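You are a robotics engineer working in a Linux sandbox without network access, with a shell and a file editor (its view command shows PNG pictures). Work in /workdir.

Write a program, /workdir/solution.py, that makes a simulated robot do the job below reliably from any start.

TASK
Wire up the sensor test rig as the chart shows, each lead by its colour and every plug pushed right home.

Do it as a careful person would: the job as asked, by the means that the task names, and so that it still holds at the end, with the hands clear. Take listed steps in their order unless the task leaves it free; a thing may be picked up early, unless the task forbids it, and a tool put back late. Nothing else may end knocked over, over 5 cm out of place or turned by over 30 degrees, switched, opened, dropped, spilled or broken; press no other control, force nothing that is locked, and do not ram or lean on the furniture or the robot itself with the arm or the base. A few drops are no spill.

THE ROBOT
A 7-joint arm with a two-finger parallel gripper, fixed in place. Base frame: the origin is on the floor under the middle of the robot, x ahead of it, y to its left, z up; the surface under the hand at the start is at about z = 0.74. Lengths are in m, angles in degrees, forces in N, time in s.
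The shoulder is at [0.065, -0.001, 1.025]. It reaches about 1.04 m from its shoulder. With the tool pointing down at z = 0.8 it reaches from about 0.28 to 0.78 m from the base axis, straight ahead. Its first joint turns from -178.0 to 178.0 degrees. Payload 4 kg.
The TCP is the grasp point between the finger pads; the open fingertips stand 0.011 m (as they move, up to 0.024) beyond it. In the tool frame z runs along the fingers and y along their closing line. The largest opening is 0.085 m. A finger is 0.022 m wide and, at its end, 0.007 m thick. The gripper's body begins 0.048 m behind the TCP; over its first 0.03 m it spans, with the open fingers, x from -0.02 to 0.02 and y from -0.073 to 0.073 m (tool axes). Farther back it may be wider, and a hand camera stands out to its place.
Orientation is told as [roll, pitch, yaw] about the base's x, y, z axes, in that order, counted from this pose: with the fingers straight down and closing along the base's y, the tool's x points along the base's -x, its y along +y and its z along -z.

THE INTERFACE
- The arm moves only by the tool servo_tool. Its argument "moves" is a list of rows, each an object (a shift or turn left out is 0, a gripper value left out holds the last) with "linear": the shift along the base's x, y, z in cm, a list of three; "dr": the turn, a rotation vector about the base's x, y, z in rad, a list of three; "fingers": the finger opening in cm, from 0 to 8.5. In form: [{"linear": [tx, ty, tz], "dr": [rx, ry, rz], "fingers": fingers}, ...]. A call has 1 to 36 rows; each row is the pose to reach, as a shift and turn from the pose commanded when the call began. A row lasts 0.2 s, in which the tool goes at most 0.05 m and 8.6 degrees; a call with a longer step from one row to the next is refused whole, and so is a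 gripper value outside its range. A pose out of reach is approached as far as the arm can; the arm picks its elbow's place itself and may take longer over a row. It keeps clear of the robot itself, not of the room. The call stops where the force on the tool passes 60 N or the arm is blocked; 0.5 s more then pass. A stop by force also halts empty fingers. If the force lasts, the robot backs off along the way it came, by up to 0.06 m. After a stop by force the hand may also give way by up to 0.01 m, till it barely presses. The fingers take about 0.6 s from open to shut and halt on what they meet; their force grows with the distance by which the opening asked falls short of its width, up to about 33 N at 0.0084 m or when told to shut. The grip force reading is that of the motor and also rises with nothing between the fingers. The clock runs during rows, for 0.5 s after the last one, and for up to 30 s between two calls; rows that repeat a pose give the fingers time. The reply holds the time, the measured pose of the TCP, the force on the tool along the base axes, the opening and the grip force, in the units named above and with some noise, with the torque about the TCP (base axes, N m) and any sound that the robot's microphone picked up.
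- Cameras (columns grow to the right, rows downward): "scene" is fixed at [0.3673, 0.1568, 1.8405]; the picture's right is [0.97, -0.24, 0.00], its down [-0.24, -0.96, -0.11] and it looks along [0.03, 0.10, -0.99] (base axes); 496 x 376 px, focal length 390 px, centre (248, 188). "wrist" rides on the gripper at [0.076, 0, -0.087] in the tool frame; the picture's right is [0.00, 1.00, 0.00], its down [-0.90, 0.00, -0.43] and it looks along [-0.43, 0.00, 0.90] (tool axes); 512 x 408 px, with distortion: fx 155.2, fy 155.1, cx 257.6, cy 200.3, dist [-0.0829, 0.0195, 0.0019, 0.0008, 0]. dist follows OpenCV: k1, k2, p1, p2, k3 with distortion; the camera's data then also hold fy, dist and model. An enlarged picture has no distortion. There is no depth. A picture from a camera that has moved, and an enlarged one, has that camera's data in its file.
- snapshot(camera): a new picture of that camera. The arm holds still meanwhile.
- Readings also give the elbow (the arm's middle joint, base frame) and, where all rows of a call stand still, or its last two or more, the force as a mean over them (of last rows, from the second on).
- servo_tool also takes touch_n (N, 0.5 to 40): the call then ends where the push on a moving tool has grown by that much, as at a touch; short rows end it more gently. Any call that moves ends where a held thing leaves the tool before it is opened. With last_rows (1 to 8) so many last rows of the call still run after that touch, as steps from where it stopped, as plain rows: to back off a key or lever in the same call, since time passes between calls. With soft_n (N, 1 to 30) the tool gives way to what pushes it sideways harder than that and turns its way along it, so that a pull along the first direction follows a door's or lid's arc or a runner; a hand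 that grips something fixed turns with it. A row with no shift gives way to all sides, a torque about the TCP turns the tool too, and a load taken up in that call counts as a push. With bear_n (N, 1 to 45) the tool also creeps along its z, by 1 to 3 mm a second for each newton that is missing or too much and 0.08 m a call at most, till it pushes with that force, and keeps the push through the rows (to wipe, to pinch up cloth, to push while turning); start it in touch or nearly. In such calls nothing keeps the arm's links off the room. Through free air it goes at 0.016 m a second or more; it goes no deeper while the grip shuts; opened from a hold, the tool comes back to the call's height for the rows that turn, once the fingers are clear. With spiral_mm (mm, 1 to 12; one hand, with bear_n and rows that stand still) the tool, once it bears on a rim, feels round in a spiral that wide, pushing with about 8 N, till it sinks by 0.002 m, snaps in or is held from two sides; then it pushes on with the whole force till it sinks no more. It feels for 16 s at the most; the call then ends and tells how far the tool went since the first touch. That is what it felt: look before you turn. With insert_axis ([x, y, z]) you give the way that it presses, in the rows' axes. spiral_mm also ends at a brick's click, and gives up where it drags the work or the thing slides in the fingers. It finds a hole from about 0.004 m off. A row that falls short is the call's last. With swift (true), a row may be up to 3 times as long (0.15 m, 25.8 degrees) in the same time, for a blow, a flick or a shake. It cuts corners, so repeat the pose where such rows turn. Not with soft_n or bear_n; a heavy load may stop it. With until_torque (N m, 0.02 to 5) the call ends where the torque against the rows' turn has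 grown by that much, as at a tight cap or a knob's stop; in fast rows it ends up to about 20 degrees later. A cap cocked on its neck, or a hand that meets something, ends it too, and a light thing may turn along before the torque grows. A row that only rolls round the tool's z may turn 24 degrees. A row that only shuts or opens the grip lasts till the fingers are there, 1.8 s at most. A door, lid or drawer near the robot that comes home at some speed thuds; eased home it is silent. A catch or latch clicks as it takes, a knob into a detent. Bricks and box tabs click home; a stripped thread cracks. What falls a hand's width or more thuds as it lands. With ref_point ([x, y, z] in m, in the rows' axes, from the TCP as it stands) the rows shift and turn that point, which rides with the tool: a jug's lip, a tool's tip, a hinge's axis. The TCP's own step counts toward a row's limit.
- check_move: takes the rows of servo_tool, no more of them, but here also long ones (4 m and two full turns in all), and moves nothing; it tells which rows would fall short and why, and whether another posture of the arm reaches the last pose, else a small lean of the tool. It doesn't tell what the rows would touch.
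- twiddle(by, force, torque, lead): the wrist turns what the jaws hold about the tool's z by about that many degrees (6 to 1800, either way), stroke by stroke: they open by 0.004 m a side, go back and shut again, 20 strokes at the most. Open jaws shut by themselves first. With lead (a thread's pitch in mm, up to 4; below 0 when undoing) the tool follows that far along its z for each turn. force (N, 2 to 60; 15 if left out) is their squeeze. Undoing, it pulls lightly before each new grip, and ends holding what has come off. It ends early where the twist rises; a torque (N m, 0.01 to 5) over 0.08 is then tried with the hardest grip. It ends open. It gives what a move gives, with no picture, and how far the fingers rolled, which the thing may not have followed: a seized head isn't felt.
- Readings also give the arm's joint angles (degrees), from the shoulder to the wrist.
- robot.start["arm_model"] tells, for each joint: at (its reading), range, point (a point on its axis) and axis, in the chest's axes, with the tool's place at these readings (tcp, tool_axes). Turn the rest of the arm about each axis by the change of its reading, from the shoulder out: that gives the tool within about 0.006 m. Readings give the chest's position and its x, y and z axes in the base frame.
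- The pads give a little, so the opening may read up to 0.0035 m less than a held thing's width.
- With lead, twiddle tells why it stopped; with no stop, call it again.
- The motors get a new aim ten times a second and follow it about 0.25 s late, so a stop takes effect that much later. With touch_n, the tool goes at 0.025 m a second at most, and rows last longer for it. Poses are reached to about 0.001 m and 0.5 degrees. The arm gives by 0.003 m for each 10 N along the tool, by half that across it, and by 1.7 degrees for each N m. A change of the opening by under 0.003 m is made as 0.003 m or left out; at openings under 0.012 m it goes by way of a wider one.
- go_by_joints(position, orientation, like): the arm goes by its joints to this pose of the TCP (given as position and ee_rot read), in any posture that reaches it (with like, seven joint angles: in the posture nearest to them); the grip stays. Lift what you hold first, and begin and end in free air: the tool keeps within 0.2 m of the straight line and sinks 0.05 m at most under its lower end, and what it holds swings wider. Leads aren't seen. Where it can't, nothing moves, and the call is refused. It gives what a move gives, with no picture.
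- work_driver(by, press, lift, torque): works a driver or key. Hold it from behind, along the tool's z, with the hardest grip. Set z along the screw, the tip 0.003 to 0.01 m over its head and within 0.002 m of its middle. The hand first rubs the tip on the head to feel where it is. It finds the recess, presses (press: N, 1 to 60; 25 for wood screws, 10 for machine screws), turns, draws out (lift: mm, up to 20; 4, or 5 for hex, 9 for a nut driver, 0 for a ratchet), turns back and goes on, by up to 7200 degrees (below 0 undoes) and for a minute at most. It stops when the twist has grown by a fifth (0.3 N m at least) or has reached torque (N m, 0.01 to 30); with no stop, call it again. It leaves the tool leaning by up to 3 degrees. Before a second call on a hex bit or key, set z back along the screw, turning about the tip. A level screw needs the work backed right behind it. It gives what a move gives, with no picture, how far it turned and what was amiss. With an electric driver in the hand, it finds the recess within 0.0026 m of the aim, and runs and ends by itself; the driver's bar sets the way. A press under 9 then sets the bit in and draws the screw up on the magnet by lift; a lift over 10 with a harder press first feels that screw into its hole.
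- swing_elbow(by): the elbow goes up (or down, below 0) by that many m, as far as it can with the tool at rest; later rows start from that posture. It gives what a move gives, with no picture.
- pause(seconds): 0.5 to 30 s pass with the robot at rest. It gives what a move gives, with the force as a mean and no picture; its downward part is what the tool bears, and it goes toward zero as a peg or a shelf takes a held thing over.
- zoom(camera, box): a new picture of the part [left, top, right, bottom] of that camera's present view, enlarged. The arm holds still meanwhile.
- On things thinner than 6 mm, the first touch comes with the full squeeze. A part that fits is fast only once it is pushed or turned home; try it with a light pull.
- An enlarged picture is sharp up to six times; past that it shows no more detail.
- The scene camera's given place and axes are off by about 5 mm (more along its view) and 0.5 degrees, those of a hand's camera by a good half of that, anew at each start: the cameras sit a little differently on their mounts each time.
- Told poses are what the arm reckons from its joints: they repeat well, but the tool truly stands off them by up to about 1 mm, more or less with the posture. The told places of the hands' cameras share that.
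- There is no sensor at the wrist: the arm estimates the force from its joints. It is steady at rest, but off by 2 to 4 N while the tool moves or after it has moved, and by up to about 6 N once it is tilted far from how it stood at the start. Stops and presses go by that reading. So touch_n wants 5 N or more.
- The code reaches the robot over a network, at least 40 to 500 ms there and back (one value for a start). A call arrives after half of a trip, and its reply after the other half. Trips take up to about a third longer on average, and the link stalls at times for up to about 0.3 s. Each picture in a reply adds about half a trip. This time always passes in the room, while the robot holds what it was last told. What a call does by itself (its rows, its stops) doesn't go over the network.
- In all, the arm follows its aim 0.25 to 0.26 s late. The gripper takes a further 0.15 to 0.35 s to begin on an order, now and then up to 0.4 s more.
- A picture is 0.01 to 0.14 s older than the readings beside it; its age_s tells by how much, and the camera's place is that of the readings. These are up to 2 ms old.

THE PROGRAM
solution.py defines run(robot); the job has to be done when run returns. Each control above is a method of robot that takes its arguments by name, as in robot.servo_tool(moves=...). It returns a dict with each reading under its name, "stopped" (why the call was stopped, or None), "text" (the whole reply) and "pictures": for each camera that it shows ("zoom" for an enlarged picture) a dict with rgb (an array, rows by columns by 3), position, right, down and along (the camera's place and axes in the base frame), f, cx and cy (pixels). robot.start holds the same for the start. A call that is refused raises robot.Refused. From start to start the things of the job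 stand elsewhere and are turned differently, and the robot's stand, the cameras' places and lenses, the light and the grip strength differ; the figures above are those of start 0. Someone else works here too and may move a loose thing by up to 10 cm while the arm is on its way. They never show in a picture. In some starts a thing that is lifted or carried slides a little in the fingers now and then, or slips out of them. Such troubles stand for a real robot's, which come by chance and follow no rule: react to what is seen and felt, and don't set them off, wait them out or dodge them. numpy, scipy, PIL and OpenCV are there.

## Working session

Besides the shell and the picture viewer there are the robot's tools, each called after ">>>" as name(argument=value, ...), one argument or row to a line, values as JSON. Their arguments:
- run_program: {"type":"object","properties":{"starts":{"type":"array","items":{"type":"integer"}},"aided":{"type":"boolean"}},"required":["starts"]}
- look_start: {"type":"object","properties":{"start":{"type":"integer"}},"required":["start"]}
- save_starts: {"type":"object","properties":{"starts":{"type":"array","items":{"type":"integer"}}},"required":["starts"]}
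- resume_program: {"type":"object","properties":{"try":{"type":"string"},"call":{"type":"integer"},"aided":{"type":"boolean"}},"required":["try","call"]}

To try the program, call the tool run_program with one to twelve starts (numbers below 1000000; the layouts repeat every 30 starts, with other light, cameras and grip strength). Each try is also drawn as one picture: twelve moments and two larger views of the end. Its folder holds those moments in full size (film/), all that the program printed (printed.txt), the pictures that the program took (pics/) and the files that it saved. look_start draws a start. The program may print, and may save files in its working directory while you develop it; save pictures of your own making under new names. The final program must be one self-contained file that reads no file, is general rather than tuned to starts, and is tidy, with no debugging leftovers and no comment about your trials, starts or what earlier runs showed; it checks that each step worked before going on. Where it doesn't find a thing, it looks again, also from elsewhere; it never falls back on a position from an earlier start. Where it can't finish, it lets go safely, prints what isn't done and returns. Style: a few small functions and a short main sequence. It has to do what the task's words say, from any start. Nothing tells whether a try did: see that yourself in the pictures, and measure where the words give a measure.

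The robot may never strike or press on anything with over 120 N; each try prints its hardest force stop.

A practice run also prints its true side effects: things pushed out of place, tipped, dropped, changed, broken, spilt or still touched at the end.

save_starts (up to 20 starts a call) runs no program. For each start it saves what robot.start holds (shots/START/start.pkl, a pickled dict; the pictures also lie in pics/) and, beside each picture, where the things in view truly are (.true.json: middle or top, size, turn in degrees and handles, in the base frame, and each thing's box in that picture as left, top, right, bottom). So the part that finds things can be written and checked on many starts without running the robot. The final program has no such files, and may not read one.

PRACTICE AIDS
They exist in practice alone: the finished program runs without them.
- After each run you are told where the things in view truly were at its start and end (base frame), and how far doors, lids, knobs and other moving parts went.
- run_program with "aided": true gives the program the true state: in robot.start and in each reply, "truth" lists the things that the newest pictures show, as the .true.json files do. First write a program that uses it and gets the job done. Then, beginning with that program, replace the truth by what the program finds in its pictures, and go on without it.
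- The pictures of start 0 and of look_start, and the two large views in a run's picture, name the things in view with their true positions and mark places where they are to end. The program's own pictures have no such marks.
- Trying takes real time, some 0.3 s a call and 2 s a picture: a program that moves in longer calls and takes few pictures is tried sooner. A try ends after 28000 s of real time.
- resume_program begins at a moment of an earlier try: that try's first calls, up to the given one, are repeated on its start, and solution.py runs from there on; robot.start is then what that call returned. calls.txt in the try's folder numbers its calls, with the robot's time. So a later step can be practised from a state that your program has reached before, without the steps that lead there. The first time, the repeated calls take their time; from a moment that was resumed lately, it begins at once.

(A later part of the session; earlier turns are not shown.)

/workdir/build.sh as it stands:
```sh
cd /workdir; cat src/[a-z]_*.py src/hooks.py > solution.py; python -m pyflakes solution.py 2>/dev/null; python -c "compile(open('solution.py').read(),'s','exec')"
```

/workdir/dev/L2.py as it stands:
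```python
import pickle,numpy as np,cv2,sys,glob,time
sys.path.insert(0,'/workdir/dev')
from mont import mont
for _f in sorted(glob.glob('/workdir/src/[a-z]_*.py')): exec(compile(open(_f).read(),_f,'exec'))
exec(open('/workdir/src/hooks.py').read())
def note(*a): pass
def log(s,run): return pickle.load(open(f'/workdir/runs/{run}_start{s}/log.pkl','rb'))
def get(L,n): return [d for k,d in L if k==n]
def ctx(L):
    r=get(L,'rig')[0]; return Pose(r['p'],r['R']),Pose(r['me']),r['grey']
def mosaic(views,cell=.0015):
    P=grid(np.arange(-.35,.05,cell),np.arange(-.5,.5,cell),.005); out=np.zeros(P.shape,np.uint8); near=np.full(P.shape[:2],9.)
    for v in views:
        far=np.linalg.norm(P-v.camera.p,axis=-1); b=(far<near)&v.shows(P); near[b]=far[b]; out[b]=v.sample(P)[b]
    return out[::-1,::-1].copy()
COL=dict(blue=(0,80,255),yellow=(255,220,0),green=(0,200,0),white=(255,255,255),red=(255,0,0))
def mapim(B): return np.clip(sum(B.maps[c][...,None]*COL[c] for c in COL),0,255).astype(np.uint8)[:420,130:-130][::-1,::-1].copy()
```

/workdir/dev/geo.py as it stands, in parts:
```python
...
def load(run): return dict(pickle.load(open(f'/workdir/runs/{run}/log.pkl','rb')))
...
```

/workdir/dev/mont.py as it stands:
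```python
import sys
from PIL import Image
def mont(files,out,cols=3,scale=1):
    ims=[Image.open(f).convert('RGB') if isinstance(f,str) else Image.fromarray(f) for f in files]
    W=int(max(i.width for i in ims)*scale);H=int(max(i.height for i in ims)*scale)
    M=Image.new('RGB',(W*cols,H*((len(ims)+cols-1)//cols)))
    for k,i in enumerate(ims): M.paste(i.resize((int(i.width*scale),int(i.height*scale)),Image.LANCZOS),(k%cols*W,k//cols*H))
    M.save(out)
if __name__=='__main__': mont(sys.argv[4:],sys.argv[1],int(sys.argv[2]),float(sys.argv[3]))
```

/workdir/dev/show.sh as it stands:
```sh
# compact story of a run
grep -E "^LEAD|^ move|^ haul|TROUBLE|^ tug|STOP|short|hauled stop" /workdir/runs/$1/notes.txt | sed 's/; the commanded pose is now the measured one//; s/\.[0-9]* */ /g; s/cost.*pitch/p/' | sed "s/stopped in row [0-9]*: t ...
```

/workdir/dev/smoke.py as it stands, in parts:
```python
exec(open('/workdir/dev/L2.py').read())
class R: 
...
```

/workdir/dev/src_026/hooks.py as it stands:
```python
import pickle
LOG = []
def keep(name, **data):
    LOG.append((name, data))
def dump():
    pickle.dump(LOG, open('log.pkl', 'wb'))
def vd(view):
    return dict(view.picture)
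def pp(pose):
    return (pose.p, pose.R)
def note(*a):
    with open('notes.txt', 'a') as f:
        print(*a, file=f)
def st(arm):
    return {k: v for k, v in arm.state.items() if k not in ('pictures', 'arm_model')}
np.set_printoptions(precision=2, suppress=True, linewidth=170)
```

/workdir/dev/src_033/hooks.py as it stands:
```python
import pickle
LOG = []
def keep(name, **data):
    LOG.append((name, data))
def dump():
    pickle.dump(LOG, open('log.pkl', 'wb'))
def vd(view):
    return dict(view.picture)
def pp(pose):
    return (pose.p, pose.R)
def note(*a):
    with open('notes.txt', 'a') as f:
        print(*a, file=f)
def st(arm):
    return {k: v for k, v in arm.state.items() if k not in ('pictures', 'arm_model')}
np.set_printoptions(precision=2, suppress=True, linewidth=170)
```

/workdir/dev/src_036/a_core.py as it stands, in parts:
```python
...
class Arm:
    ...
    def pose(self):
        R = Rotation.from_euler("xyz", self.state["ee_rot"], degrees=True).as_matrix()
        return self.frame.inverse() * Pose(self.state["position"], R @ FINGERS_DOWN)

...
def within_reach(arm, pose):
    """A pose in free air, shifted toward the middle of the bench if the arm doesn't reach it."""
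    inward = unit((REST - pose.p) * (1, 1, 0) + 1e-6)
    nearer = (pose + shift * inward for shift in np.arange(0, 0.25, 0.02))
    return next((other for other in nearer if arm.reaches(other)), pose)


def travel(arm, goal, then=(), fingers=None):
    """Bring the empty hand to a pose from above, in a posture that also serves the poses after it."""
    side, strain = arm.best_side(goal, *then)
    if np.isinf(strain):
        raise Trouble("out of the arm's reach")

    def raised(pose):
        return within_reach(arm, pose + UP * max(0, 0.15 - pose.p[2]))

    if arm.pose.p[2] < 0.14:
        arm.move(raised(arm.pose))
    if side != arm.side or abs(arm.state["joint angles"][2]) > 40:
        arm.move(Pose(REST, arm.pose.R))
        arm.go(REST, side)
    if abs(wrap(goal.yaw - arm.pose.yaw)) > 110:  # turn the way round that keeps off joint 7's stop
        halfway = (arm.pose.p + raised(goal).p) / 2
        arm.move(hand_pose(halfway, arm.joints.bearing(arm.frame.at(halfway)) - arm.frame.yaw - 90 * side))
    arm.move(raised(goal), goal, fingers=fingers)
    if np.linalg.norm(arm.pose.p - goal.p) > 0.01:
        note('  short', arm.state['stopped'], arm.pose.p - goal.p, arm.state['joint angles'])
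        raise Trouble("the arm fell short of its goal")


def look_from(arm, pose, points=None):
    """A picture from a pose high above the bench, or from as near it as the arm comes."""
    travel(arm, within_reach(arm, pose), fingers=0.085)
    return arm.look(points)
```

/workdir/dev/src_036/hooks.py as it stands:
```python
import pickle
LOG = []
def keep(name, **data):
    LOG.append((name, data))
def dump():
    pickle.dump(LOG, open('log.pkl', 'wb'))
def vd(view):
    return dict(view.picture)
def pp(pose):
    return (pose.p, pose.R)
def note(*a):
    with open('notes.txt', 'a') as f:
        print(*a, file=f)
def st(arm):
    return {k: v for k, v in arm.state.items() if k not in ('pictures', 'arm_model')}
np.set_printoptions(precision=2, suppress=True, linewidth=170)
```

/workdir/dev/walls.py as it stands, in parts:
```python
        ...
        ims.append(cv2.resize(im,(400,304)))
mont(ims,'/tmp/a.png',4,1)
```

```bash
cd /workdir; cat > /tmp/v.py <<'E'
exec(open('/workdir/dev/L2.py').read())
ims=[]
for s in (53,58,70,52):
    L=log(s,'036'); S=get(L,'seated')[-20:][1::2]
    for d in S:
        im=cv2.resize(np.asarray(d['pic']['rgb']),(256,204)); cv2.putText(im,f"{s} {d['socket']}",(4,196),0,.5,(255,255,0),1); ims.append(im)
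mont(ims,'/tmp/a.png',5,1)
E
python /tmp/v.py; sh dev/show.sh 036_start52 30; sh dev/show.sh 036_start100 40; sh dev/show.sh 036_start51 30; sh dev/show.sh 036_start55 30
```

```text
      1 
      1 LEAD white True 0  | haul [-234 87 ] 92 -> [-265 360 ] 90 t 131  |
      1 LEAD yellow True 0  | haul [-242 161 ] 85 -> [-265 460 ] 90 t 200  |
      1 LEAD green True -0  | move green [-107 -66 ] 15 -> [ -45 -230 ] p 15 t 270  |
      1 LEAD green True -0  | haul [-235 -130 ] 97 -> [-265 -300 ] 90 t 326  |
      1 LEAD yellow False 0  | haul [-271 460 ] 78 -> [-265 40 ] 90 t 398  |
      1 LEAD yellow False None | move yellow [-74 69 ] -10 -> SCANNER p 15 t 486  |
      1 LEAD yellow False None | move yellow [-89 -11 ] -20 -> LAN 1 p 15 t 565  |
      1 LEAD blue False 0  | haul [-289 -190 ] 126 -> [-265 120 ] 90 t 642  |
      1 LEAD blue False None | move blue [-90 56 ] 0 -> [-45 80 ] p 0 t 711  |
      1 LEAD blue False None | move blue [-43 80 ] 0 -> USB 1 p 15 t 782  |
      1 LEAD blue False None | move blue [-79 185 ] -5 -> [-45 280 ] p 0 t 864  |  short None [-0 0 0 ] [69 , 48 , -13 , 49 , 7 , 85 , 146 ] |
      1 LEAD yellow False None | move yellow [-70 243 ] 40 -> SCANNER p 15 t 997  |
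      1 LEAD blue False None | move blue [-42 281 ] 20 -> CAMERA p 15 t 1078  |
      1 LEAD green False None | move green [ -82 -278 ] -15 -> [-45 -60 ] p 15 t 1153  |
      1 LEAD green False None | move green [ -92 -343 ] -30 -> RADIO p 15 t 1210  |
      1 LEAD green False None | move green [-42 -63 ] 25 -> LAN 2 p 15 t 1292  |
      1 LEAD red False -0  | haul [-222 -220 ] 83 -> [-265 -260 ] 90 t 1372  |
      1 LEAD red False None | move red [ -75 -313 ] 5 -> BATTERY p 15 t 1441  |
      1 LEAD red False None | move red [ -79 -225 ] -10 -> DC IN p 15 t 1516  |
      1 LEAD white False -0  | haul [-278 356 ] 84 -> [-265 -240 ] 90 t 1597  |
      1 LEAD white False None | move white [-101 -233 ] 30 -> RECEIVER p 15 t 1672  |
      1 LEAD white False None | move white [-100 -184 ] -5 -> USB 2 p 15 t 1754  |
      1 
      1 LEAD green True -0  | move green [-28 -50 ] 10 -> [ -45 -200 ] p 15 t 143  |
      1 LEAD red True -0  | move red [-154 -270 ] -10 -> [ -45 -340 ] p 0 t 265  |
      1 LEAD red True -0  | haul [-251 -303 ] -54 -> [-265 -340 ] -90 t 408  |
      1 LEAD green True 0  | haul [-218 -70 ] 85 -> [-265 460 ] 90 t 482  |
      1 LEAD white True -0  | move white [-57 -8 ] -10 -> [-45 -40 ] p 15 t 580  |
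      1 LEAD white True -0  | haul [-226 56 ] 74 -> [-265 -40 ] 90 t 638  |
      1 LEAD white True -0  | haul [-276 -40 ] 86 -> [-265 -40 ] 90 t 713  |
      1 LEAD white True -0  | haul [-285 -53 ] 103 -> [-265 -40 ] 90 t 790  |
      1 LEAD white True -0  | haul [-287 -51 ] 98 -> [-265 -40 ] 90 t 867  |
      1 LEAD white True -0  | haul [-289 -63 ] -60 -> [-265 -40 ] -90 t 943  |
      1 LEAD blue True 0  | haul [-228 -194 ] 86 -> [-265 460 ] 90 t 1016  |
      1 LEAD white False None | move white [-59 24 ] 5 -> USB 2 p 15 t 1114  |
      1 LEAD white False None | move white [-84 -93 ] 10 -> RECEIVER p 15 t 1181  |
      1 LEAD green False -0  | move green [-63 442 ] 10 -> [-45 210 ] p 0 t 1268  | TROUBLE something is in the way of the fingers at the green plug |
      1 LEAD green False -0  | move green [-64 441 ] 10 -> [-45 210 ] p 0 t 1312  | TROUBLE something is in the way of the fingers at the green plug |
      1 LEAD green False -0  | move green [-64 441 ] 10 -> [-45 210 ] p 0 t 1377  | TROUBLE something is in the way of the fingers at the green plug |
      1 LEAD green False -0  | tug green [-63 442 ] 0 0 | haul [-133 428 ] 10 -> [-203 378 ] 10 t 1443  |
      1 LEAD green False -0  | move green [-136 388 ] 10 -> [-45 210 ] p 15 t 1516  |
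      1 LEAD green False -0  | haul [-222 329 ] 87 -> [-265 -140 ] 90 t 1596  |
      1 LEAD green False None | move green [ -88 -183 ] 15 -> RADIO p 15 t 1657  |
      1 LEAD green False None | move green [ -93 -106 ] -15 -> LAN 2 p 15 t 1746  |
      1 LEAD yellow False None | move yellow [-63 279 ] 35 -> [-45 90 ] p 15 t 1839  |
      1 LEAD yellow False None | move yellow [-123 364 ] 40 -> SCANNER p 15 t 1940  |
      1 LEAD yellow False None | move yellow [-43 87 ] -10 -> LAN 1 p 15 t 2032  |
      1 LEAD blue False 0  | haul [-277 455 ] 98 -> [-265 280 ] 90 t 2122  |
      1 LEAD blue False None | move blue [-86 252 ] 20 -> [-45 80 ] p 15 t 2194  |
      1 LEAD blue False None | move blue [-94 355 ] 35 -> CAMERA p 15 t 2274  |
      1 LEAD blue False None | move blue [-45 77 ] -20 -> USB 1 p 15 t 2361  |
      1 LEAD red False None | move red [ -73 -291 ] -10 -> [ -45 -120 ] p 15 t 2442  |
      1 LEAD red False None | move red [ -82 -406 ] -40 -> BATTERY p 15 t 2501  |
      1 LEAD red False None | move red [ -43 -120 ] 10 -> DC IN p 15 t 2589  |
      1 
      1 LEAD blue True 0  | move blue [-147 -13 ] 15 -> [-45 150 ] p 0 t 125  |
      1 LEAD blue True 0  | haul [-241 65 ] 69 -> [-235 360 ] 90 t 207  |
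      1 LEAD green False None | move green [-68 11 ] 0 -> LAN 2 p 15 t 284  |
      1 LEAD green False None | move green [-57 -92 ] 0 -> RADIO p 15 t 367  |
      1 LEAD red False -0  | move red [ -47 -306 ] 30 -> [ -45 -120 ] p 15 t 430  |
      1 LEAD red False -0  | haul [-171 -261 ] 109 -> [-265 -260 ] 90 t 515  |
      1 LEAD red False None | move red [ -70 -342 ] -15 -> BATTERY p 15 t 592  |
      1 LEAD red False None | move red [ -98 -185 ] -5 -> DC IN p 15 t 676  |
      1 LEAD yellow True 0  | move yellow [-130 268 ] 5 -> [-45 440 ] p 5 t 760  |
      1 LEAD yellow True 0  | haul [-232 348 ] 69 -> [-265 460 ] 90 t 822  |
      1 LEAD white False -0  | haul [-212 130 ] 81 -> [-265 -220 ] 90 t 898  |
      1 LEAD white False None | move white [ -74 -255 ] 10 -> RECEIVER p 15 t 955  |
      1 LEAD white False None | move white [ -93 -164 ] -5 -> [-45 -40 ] p 0 t 1051  | TROUBLE the fingers did not close on the white plug's sides |
      1 LEAD white False None | move white [ -92 -166 ] -5 -> [-45 -40 ] p 0 t 1120  | TROUBLE the plug slipped out of the fingers |
      1 LEAD white False None | move white [ -55 -118 ] 10 -> [-45 -40 ] p 0 t 1190  | TROUBLE the plug could not be carried all the way |
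      1 LEAD white False None | tug white [ -57 -119 ] 0 0 | haul [-173 -181 ] 27 -> [-243 -157 ] 27 t 1273  |
      1 LEAD white False None | move white [-225 -149 ] 15 -> USB 2 p 15 t 1344  |
      1 LEAD yellow False 0  | haul [-287 451 ] 91 -> [-235 100 ] 90 t 1432  |
      1 LEAD yellow False None | move yellow [-72 59 ] 20 -> LAN 1 p 15 t 1526  |
      1 LEAD yellow False None | move yellow [-55 114 ] -20 -> SCANNER p 15 t 1607  |
      1 LEAD blue False None | move blue [-66 337 ] 25 -> [-45 120 ] p 15 t 1692  |
      1 LEAD blue False None | move blue [-58 403 ] 35 -> CAMERA p 15 t 1774  |
      1 LEAD blue False None | move blue [-42 119 ] -15 -> USB 1 p 15 t 1860  |
      1 
      1 LEAD blue True 0  | move blue [-147 -13 ] -5 -> [-45 100 ] p 15 t 128  |
      1 LEAD blue True 0  | move blue [-187 -138 ] -50 -> [-45 50 ] p 15 t 199  |
      1 LEAD green False None | move green [ -59 -184 ] 0 -> RADIO p 15 t 274  |
      1 LEAD green False None | move green [-65 -79 ] 0 -> LAN 2 p 15 t 329  |
      1 LEAD red False None | move red [ -23 -341 ] 20 -> BATTERY p 15 t 407  |
      1 LEAD red False None | move red [ -60 -243 ] 20 -> DC IN p 15 t 481  |
      1 LEAD blue True 0  | move blue [-43 101 ] 0 -> [-45 330 ] p 15 t 561  |
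      1 LEAD blue True 0  | move blue [-46 49 ] -15 -> [-45 290 ] p 15 t 618  |
      1 LEAD white False -0  | move white [-115 93 ] -5 -> [-45 -50 ] p 15 t 694  |
      1 LEAD white False None | move white [-103 175 ] 25 -> [-45 40 ] p 15 t 748  |
      1 LEAD white False None | move white [-44 -50 ] -5 -> RECEIVER p 15 t 802  |
      1 LEAD white False None | TROUBLE the white lead can't be reached |
      1 LEAD white False None | move white [-44 40 ] 30 -> [-45 -40 ] p 25 t 891  |
      1 LEAD white False None | move white [-46 -34 ] 25 -> USB 2 p 25 t 942  |
      1 LEAD blue True -0  | haul [-229 234 ] 85 -> [-265 -40 ] 90 t 1015  |
      1 LEAD yellow False None | move yellow [-155 220 ] 5 -> [-45 60 ] p 15 t 1086  |
      1 LEAD yellow False None | move yellow [-160 322 ] 45 -> SCANNER p 15 t 1141  |
      1 LEAD yellow False None | move yellow [-43 57 ] -10 -> LAN 1 p 15 t 1220  |
      1 LEAD blue False None | move blue [-75 -27 ] -15 -> [-45 150 ] p 0 t 1293  |
      1 LEAD blue False None | move blue [ -78 -141 ] -45 -> USB 1 p 15 t 1366  | TROUBLE the plug has slid in the fingers |
      1 LEAD blue False None | move blue [-45 81 ] 10 -> USB 1 p 15 t 1447  |
      1 LEAD blue False None | move blue [-45 151 ] 0 -> CAMERA p 15 t 1520  |
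```

View /tmp/a.png

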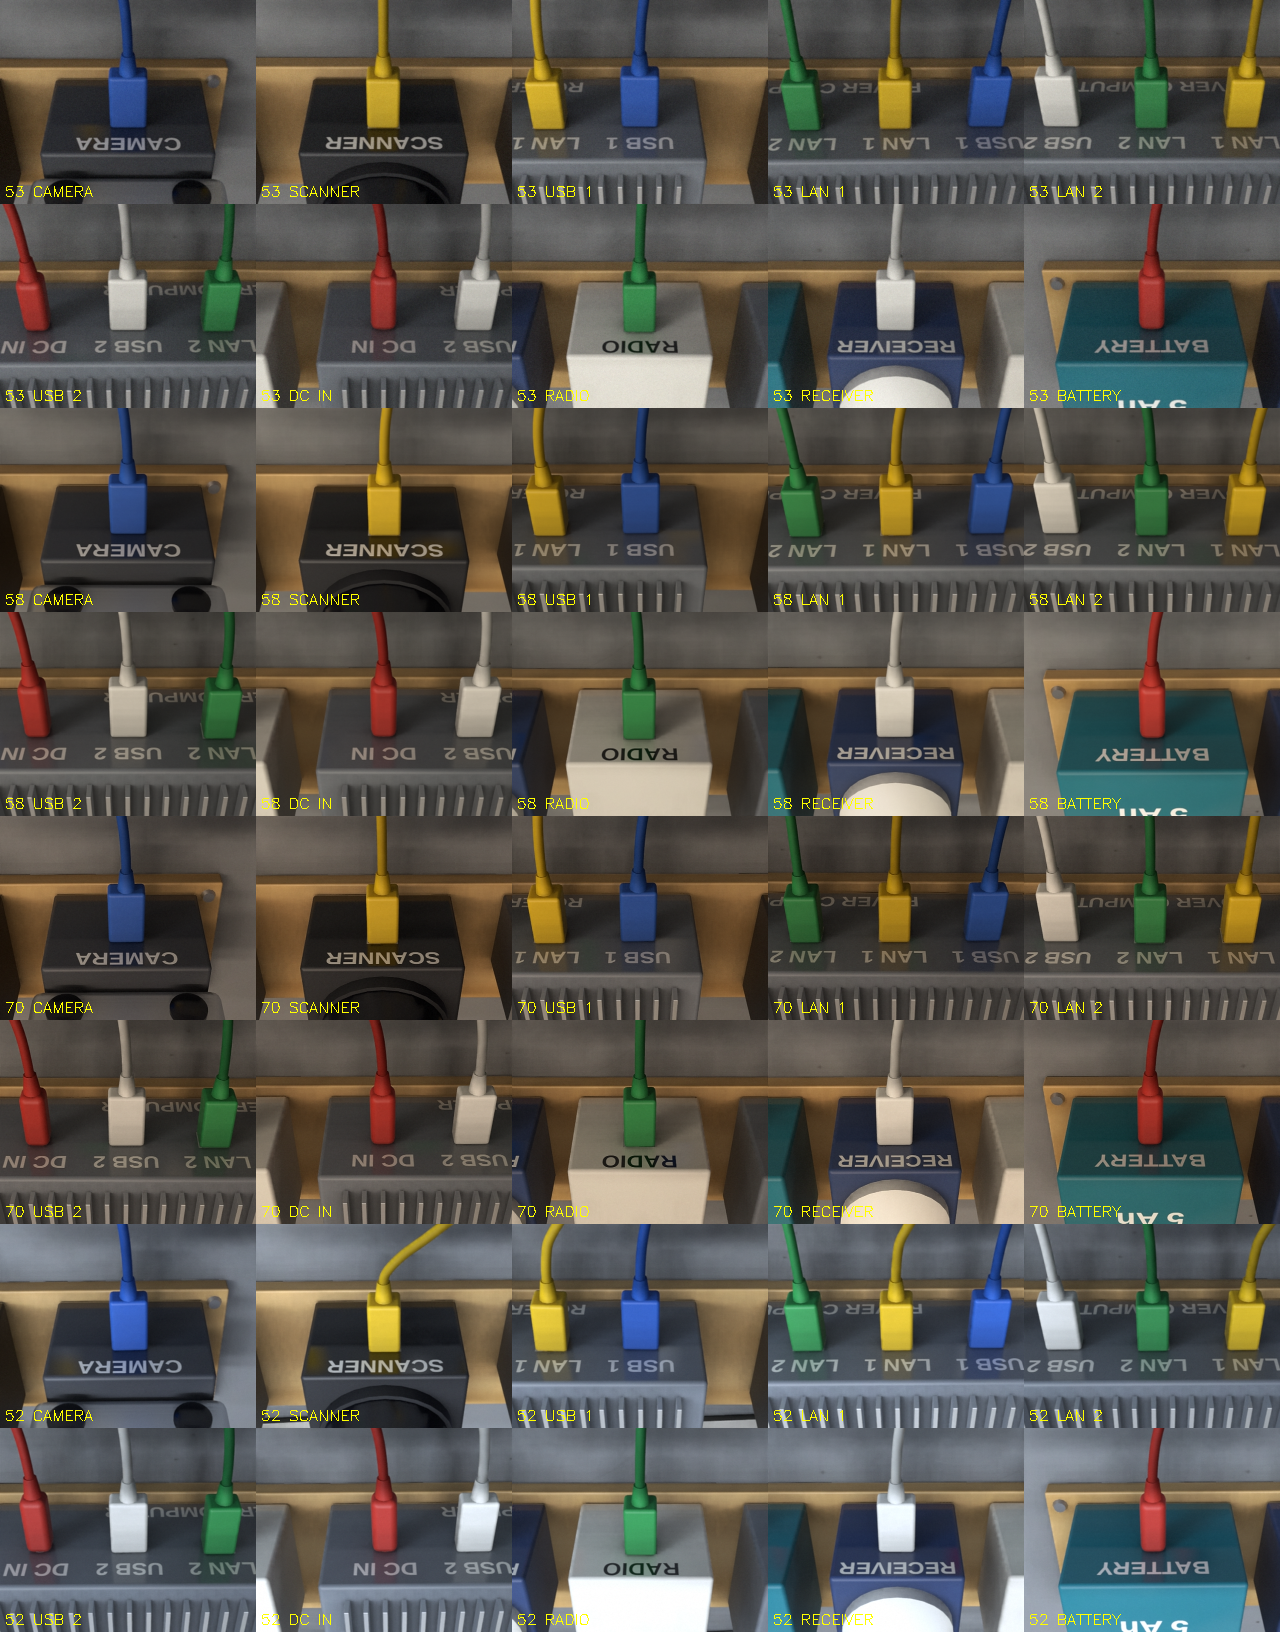

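View /workdir/runs/036_start52/film.png

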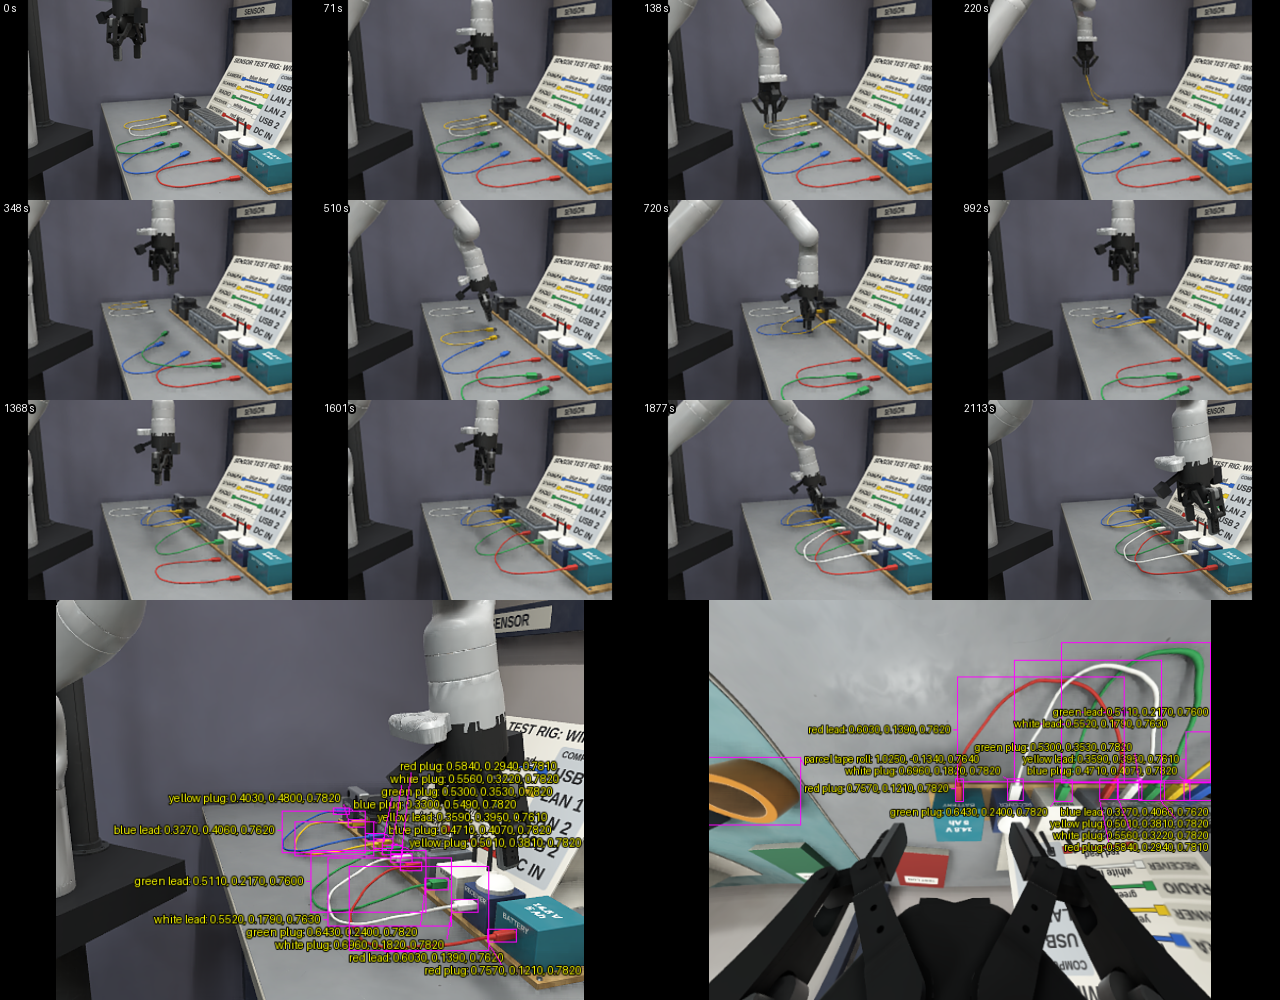

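```bash
cd /workdir; ls runs/036_start52 | head; awk '{ if ($0 ~ /9[01][0-9]\.[0-9] s/ || $0 ~ /92[0-9]\.[0-9] s/) print }' runs/036_start52/calls.txt | cut -c1-260 | head -20; sed -n 1,3p runs/036_start52/calls.txt | cut -c1-300; grep -h "short\|STOP" runs/03[36]_*/notes.txt runs/02[0-6]_*/notes.txt | cut -c1-220 | head -20; python - <<'E'
import pickle
s=pickle.load(open('/workdir/shots/10/start.pkl','rb')); print(s['arm_model']['range'])
E
```

```text
calls.txt
film
film.png
log.pkl
notes.txt
pics
printed.txt
solution.py
293 902.3 s servo_tool
294 903.9 s servo_tool
295 905.5 s servo_tool
296 907.2 s servo_tool
297 908.2 s servo_tool
298 909.4 s servo_tool
299 911.2 s servo_tool
300 912.2 s servo_tool
301 913.3 s servo_tool
302 914.8 s servo_tool
303 914.9 s zoom
304 917.0 s servo_tool
305 917.1 s zoom
306 918.8 s servo_tool
662 1900.2 s servo_tool
663 1901.8 s servo_tool
664 1903.4 s servo_tool
665 1904.6 s servo_tool
666 1905.9 s servo_tool
667 1906.9 s servo_tool
1 0.1 s snapshot
2 2.8 s servo_tool
3 18.0 s go_by_joints
  STOP stopped in row 3: it sank and bears again, or is held from two sides; the commanded pose is now the measured one [-0.02  0.08  0.07] 1685.2
  STOP stopped in row 22: the arm was blocked; the commanded pose is now the measured one [-0.02  0.08  0.07] 1696.3
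  STOP stopped in row 3: it sank and bears again, or is held from two sides; the commanded pose is now the measured one [-0.02 -0.08  0.07] 1611.9
  short None [-0.    0.01  0.01] [69.0, 48.2, -13.6, 49.0, 7.6, 85.8, 146.7]
  short None [ 0.04 -0.49  0.13] [66.2, 77.3, 113.3, 79.7, -78.7, 117.2, -175.1]
 TROUBLE the arm fell short of its goal
  STOP stopped in row 14: the force on the tool passed its limit at 60 N (the readings are from after the stop); the commanded pose is now the measured one [-0.22  0.53  0.14] 1912.1
  short stopped in row 14: the force on the tool passed its limit at 60 N (the readings are from after the stop); the commanded pose is now the measured one [ 0.   -0.01  0.08] [84.0, 52.9, -32.2, 60.7, 26.5, 70.7, -77.9
 TROUBLE the arm fell short of its goal
  STOP stopped in row 15: the force on the tool passed its limit at 60 N (the readings are from after the stop); the commanded pose is now the measured one [-0.22  0.53  0.13] 2039.0
  short stopped in row 15: the force on the tool passed its limit at 60 N (the readings are from after the stop); the commanded pose is now the measured one [ 0.01 -0.01  0.06] [83.1, 54.6, -34.1, 61.3, 28.4, 69.6, -74.3
 TROUBLE the arm fell short of its goal
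  STOP stopped in row 15: the force on the tool passed its limit at 60 N (the readings are from after the stop); the commanded pose is now the measured one [-0.18  0.53  0.12] 2092.8
  short stopped in row 15: the force on the tool passed its limit at 60 N (the readings are from after the stop); the commanded pose is now the measured one [ 0.   -0.    0.05] [83.7, 59.5, -31.9, 51.2, 27.7, 75.3, -65.7
 TROUBLE the arm fell short of its goal
  STOP stopped in row 15: the force on the tool passed its limit at 60 N (the readings are from after the stop); the commanded pose is now the measured one [-0.22  0.53  0.13] 2149.8
  short stopped in row 15: the force on the tool passed its limit at 60 N (the readings are from after the stop); the commanded pose is now the measured one [ 0.01 -0.01  0.07] [83.0, 54.5, -34.1, 60.5, 28.0, 70.4, -73.7
 TROUBLE the arm fell short of its goal
  STOP stopped in row 15: the force on the tool passed its limit at 60 N (the readings are from after the stop); the commanded pose is now the measured one [-0.22  0.53  0.13] 2262.2
  short stopped in row 15: the force on the tool passed its limit at 60 N (the readings are from after the stop); the commanded pose is now the measured one [ 0.   -0.    0.06] [83.2, 54.0, -33.2, 62.0, 27.4, 68.6, -73.1
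[[-175.0, 175.0], [-126.0, 126.0], [-175.0, 175.0], [2.0, 145.0], [-175.0, 175.0], [-117.0, 117.0], [-175.0, 175.0]]
```

```bash
cd /workdir; python - <<'E'
p='src/a_core.py'; s=open(p).read()
s=s.replace("def travel(arm, goal, then=(), fingers=None):","def travel(arm, goal, then=(), fingers=None, leeway=0.01):")
s=s.replace("    if np.linalg.norm(arm.pose.p - goal.p) > 0.01:\n        note('  short'","    if np.linalg.norm(arm.pose.p - goal.p) > leeway:\n        note('  short'")
s=s.replace("travel(arm, within_reach(arm, pose), fingers=0.085)","travel(arm, within_reach(arm, pose), fingers=0.085, leeway=0.03)")
open(p,'w').write(s)
E
diff -r dev/src_036 src; sh build.sh
```

```text
diff -r dev/src_036/a_core.py src/a_core.py
335c335
< def travel(arm, goal, then=(), fingers=None):
---
> def travel(arm, goal, then=(), fingers=None, leeway=0.01):
353c353
<     if np.linalg.norm(arm.pose.p - goal.p) > 0.01:
---
>     if np.linalg.norm(arm.pose.p - goal.p) > leeway:
360c360
<     travel(arm, within_reach(arm, pose), fingers=0.085)
---
>     travel(arm, within_reach(arm, pose), fingers=0.085, leeway=0.03)
```

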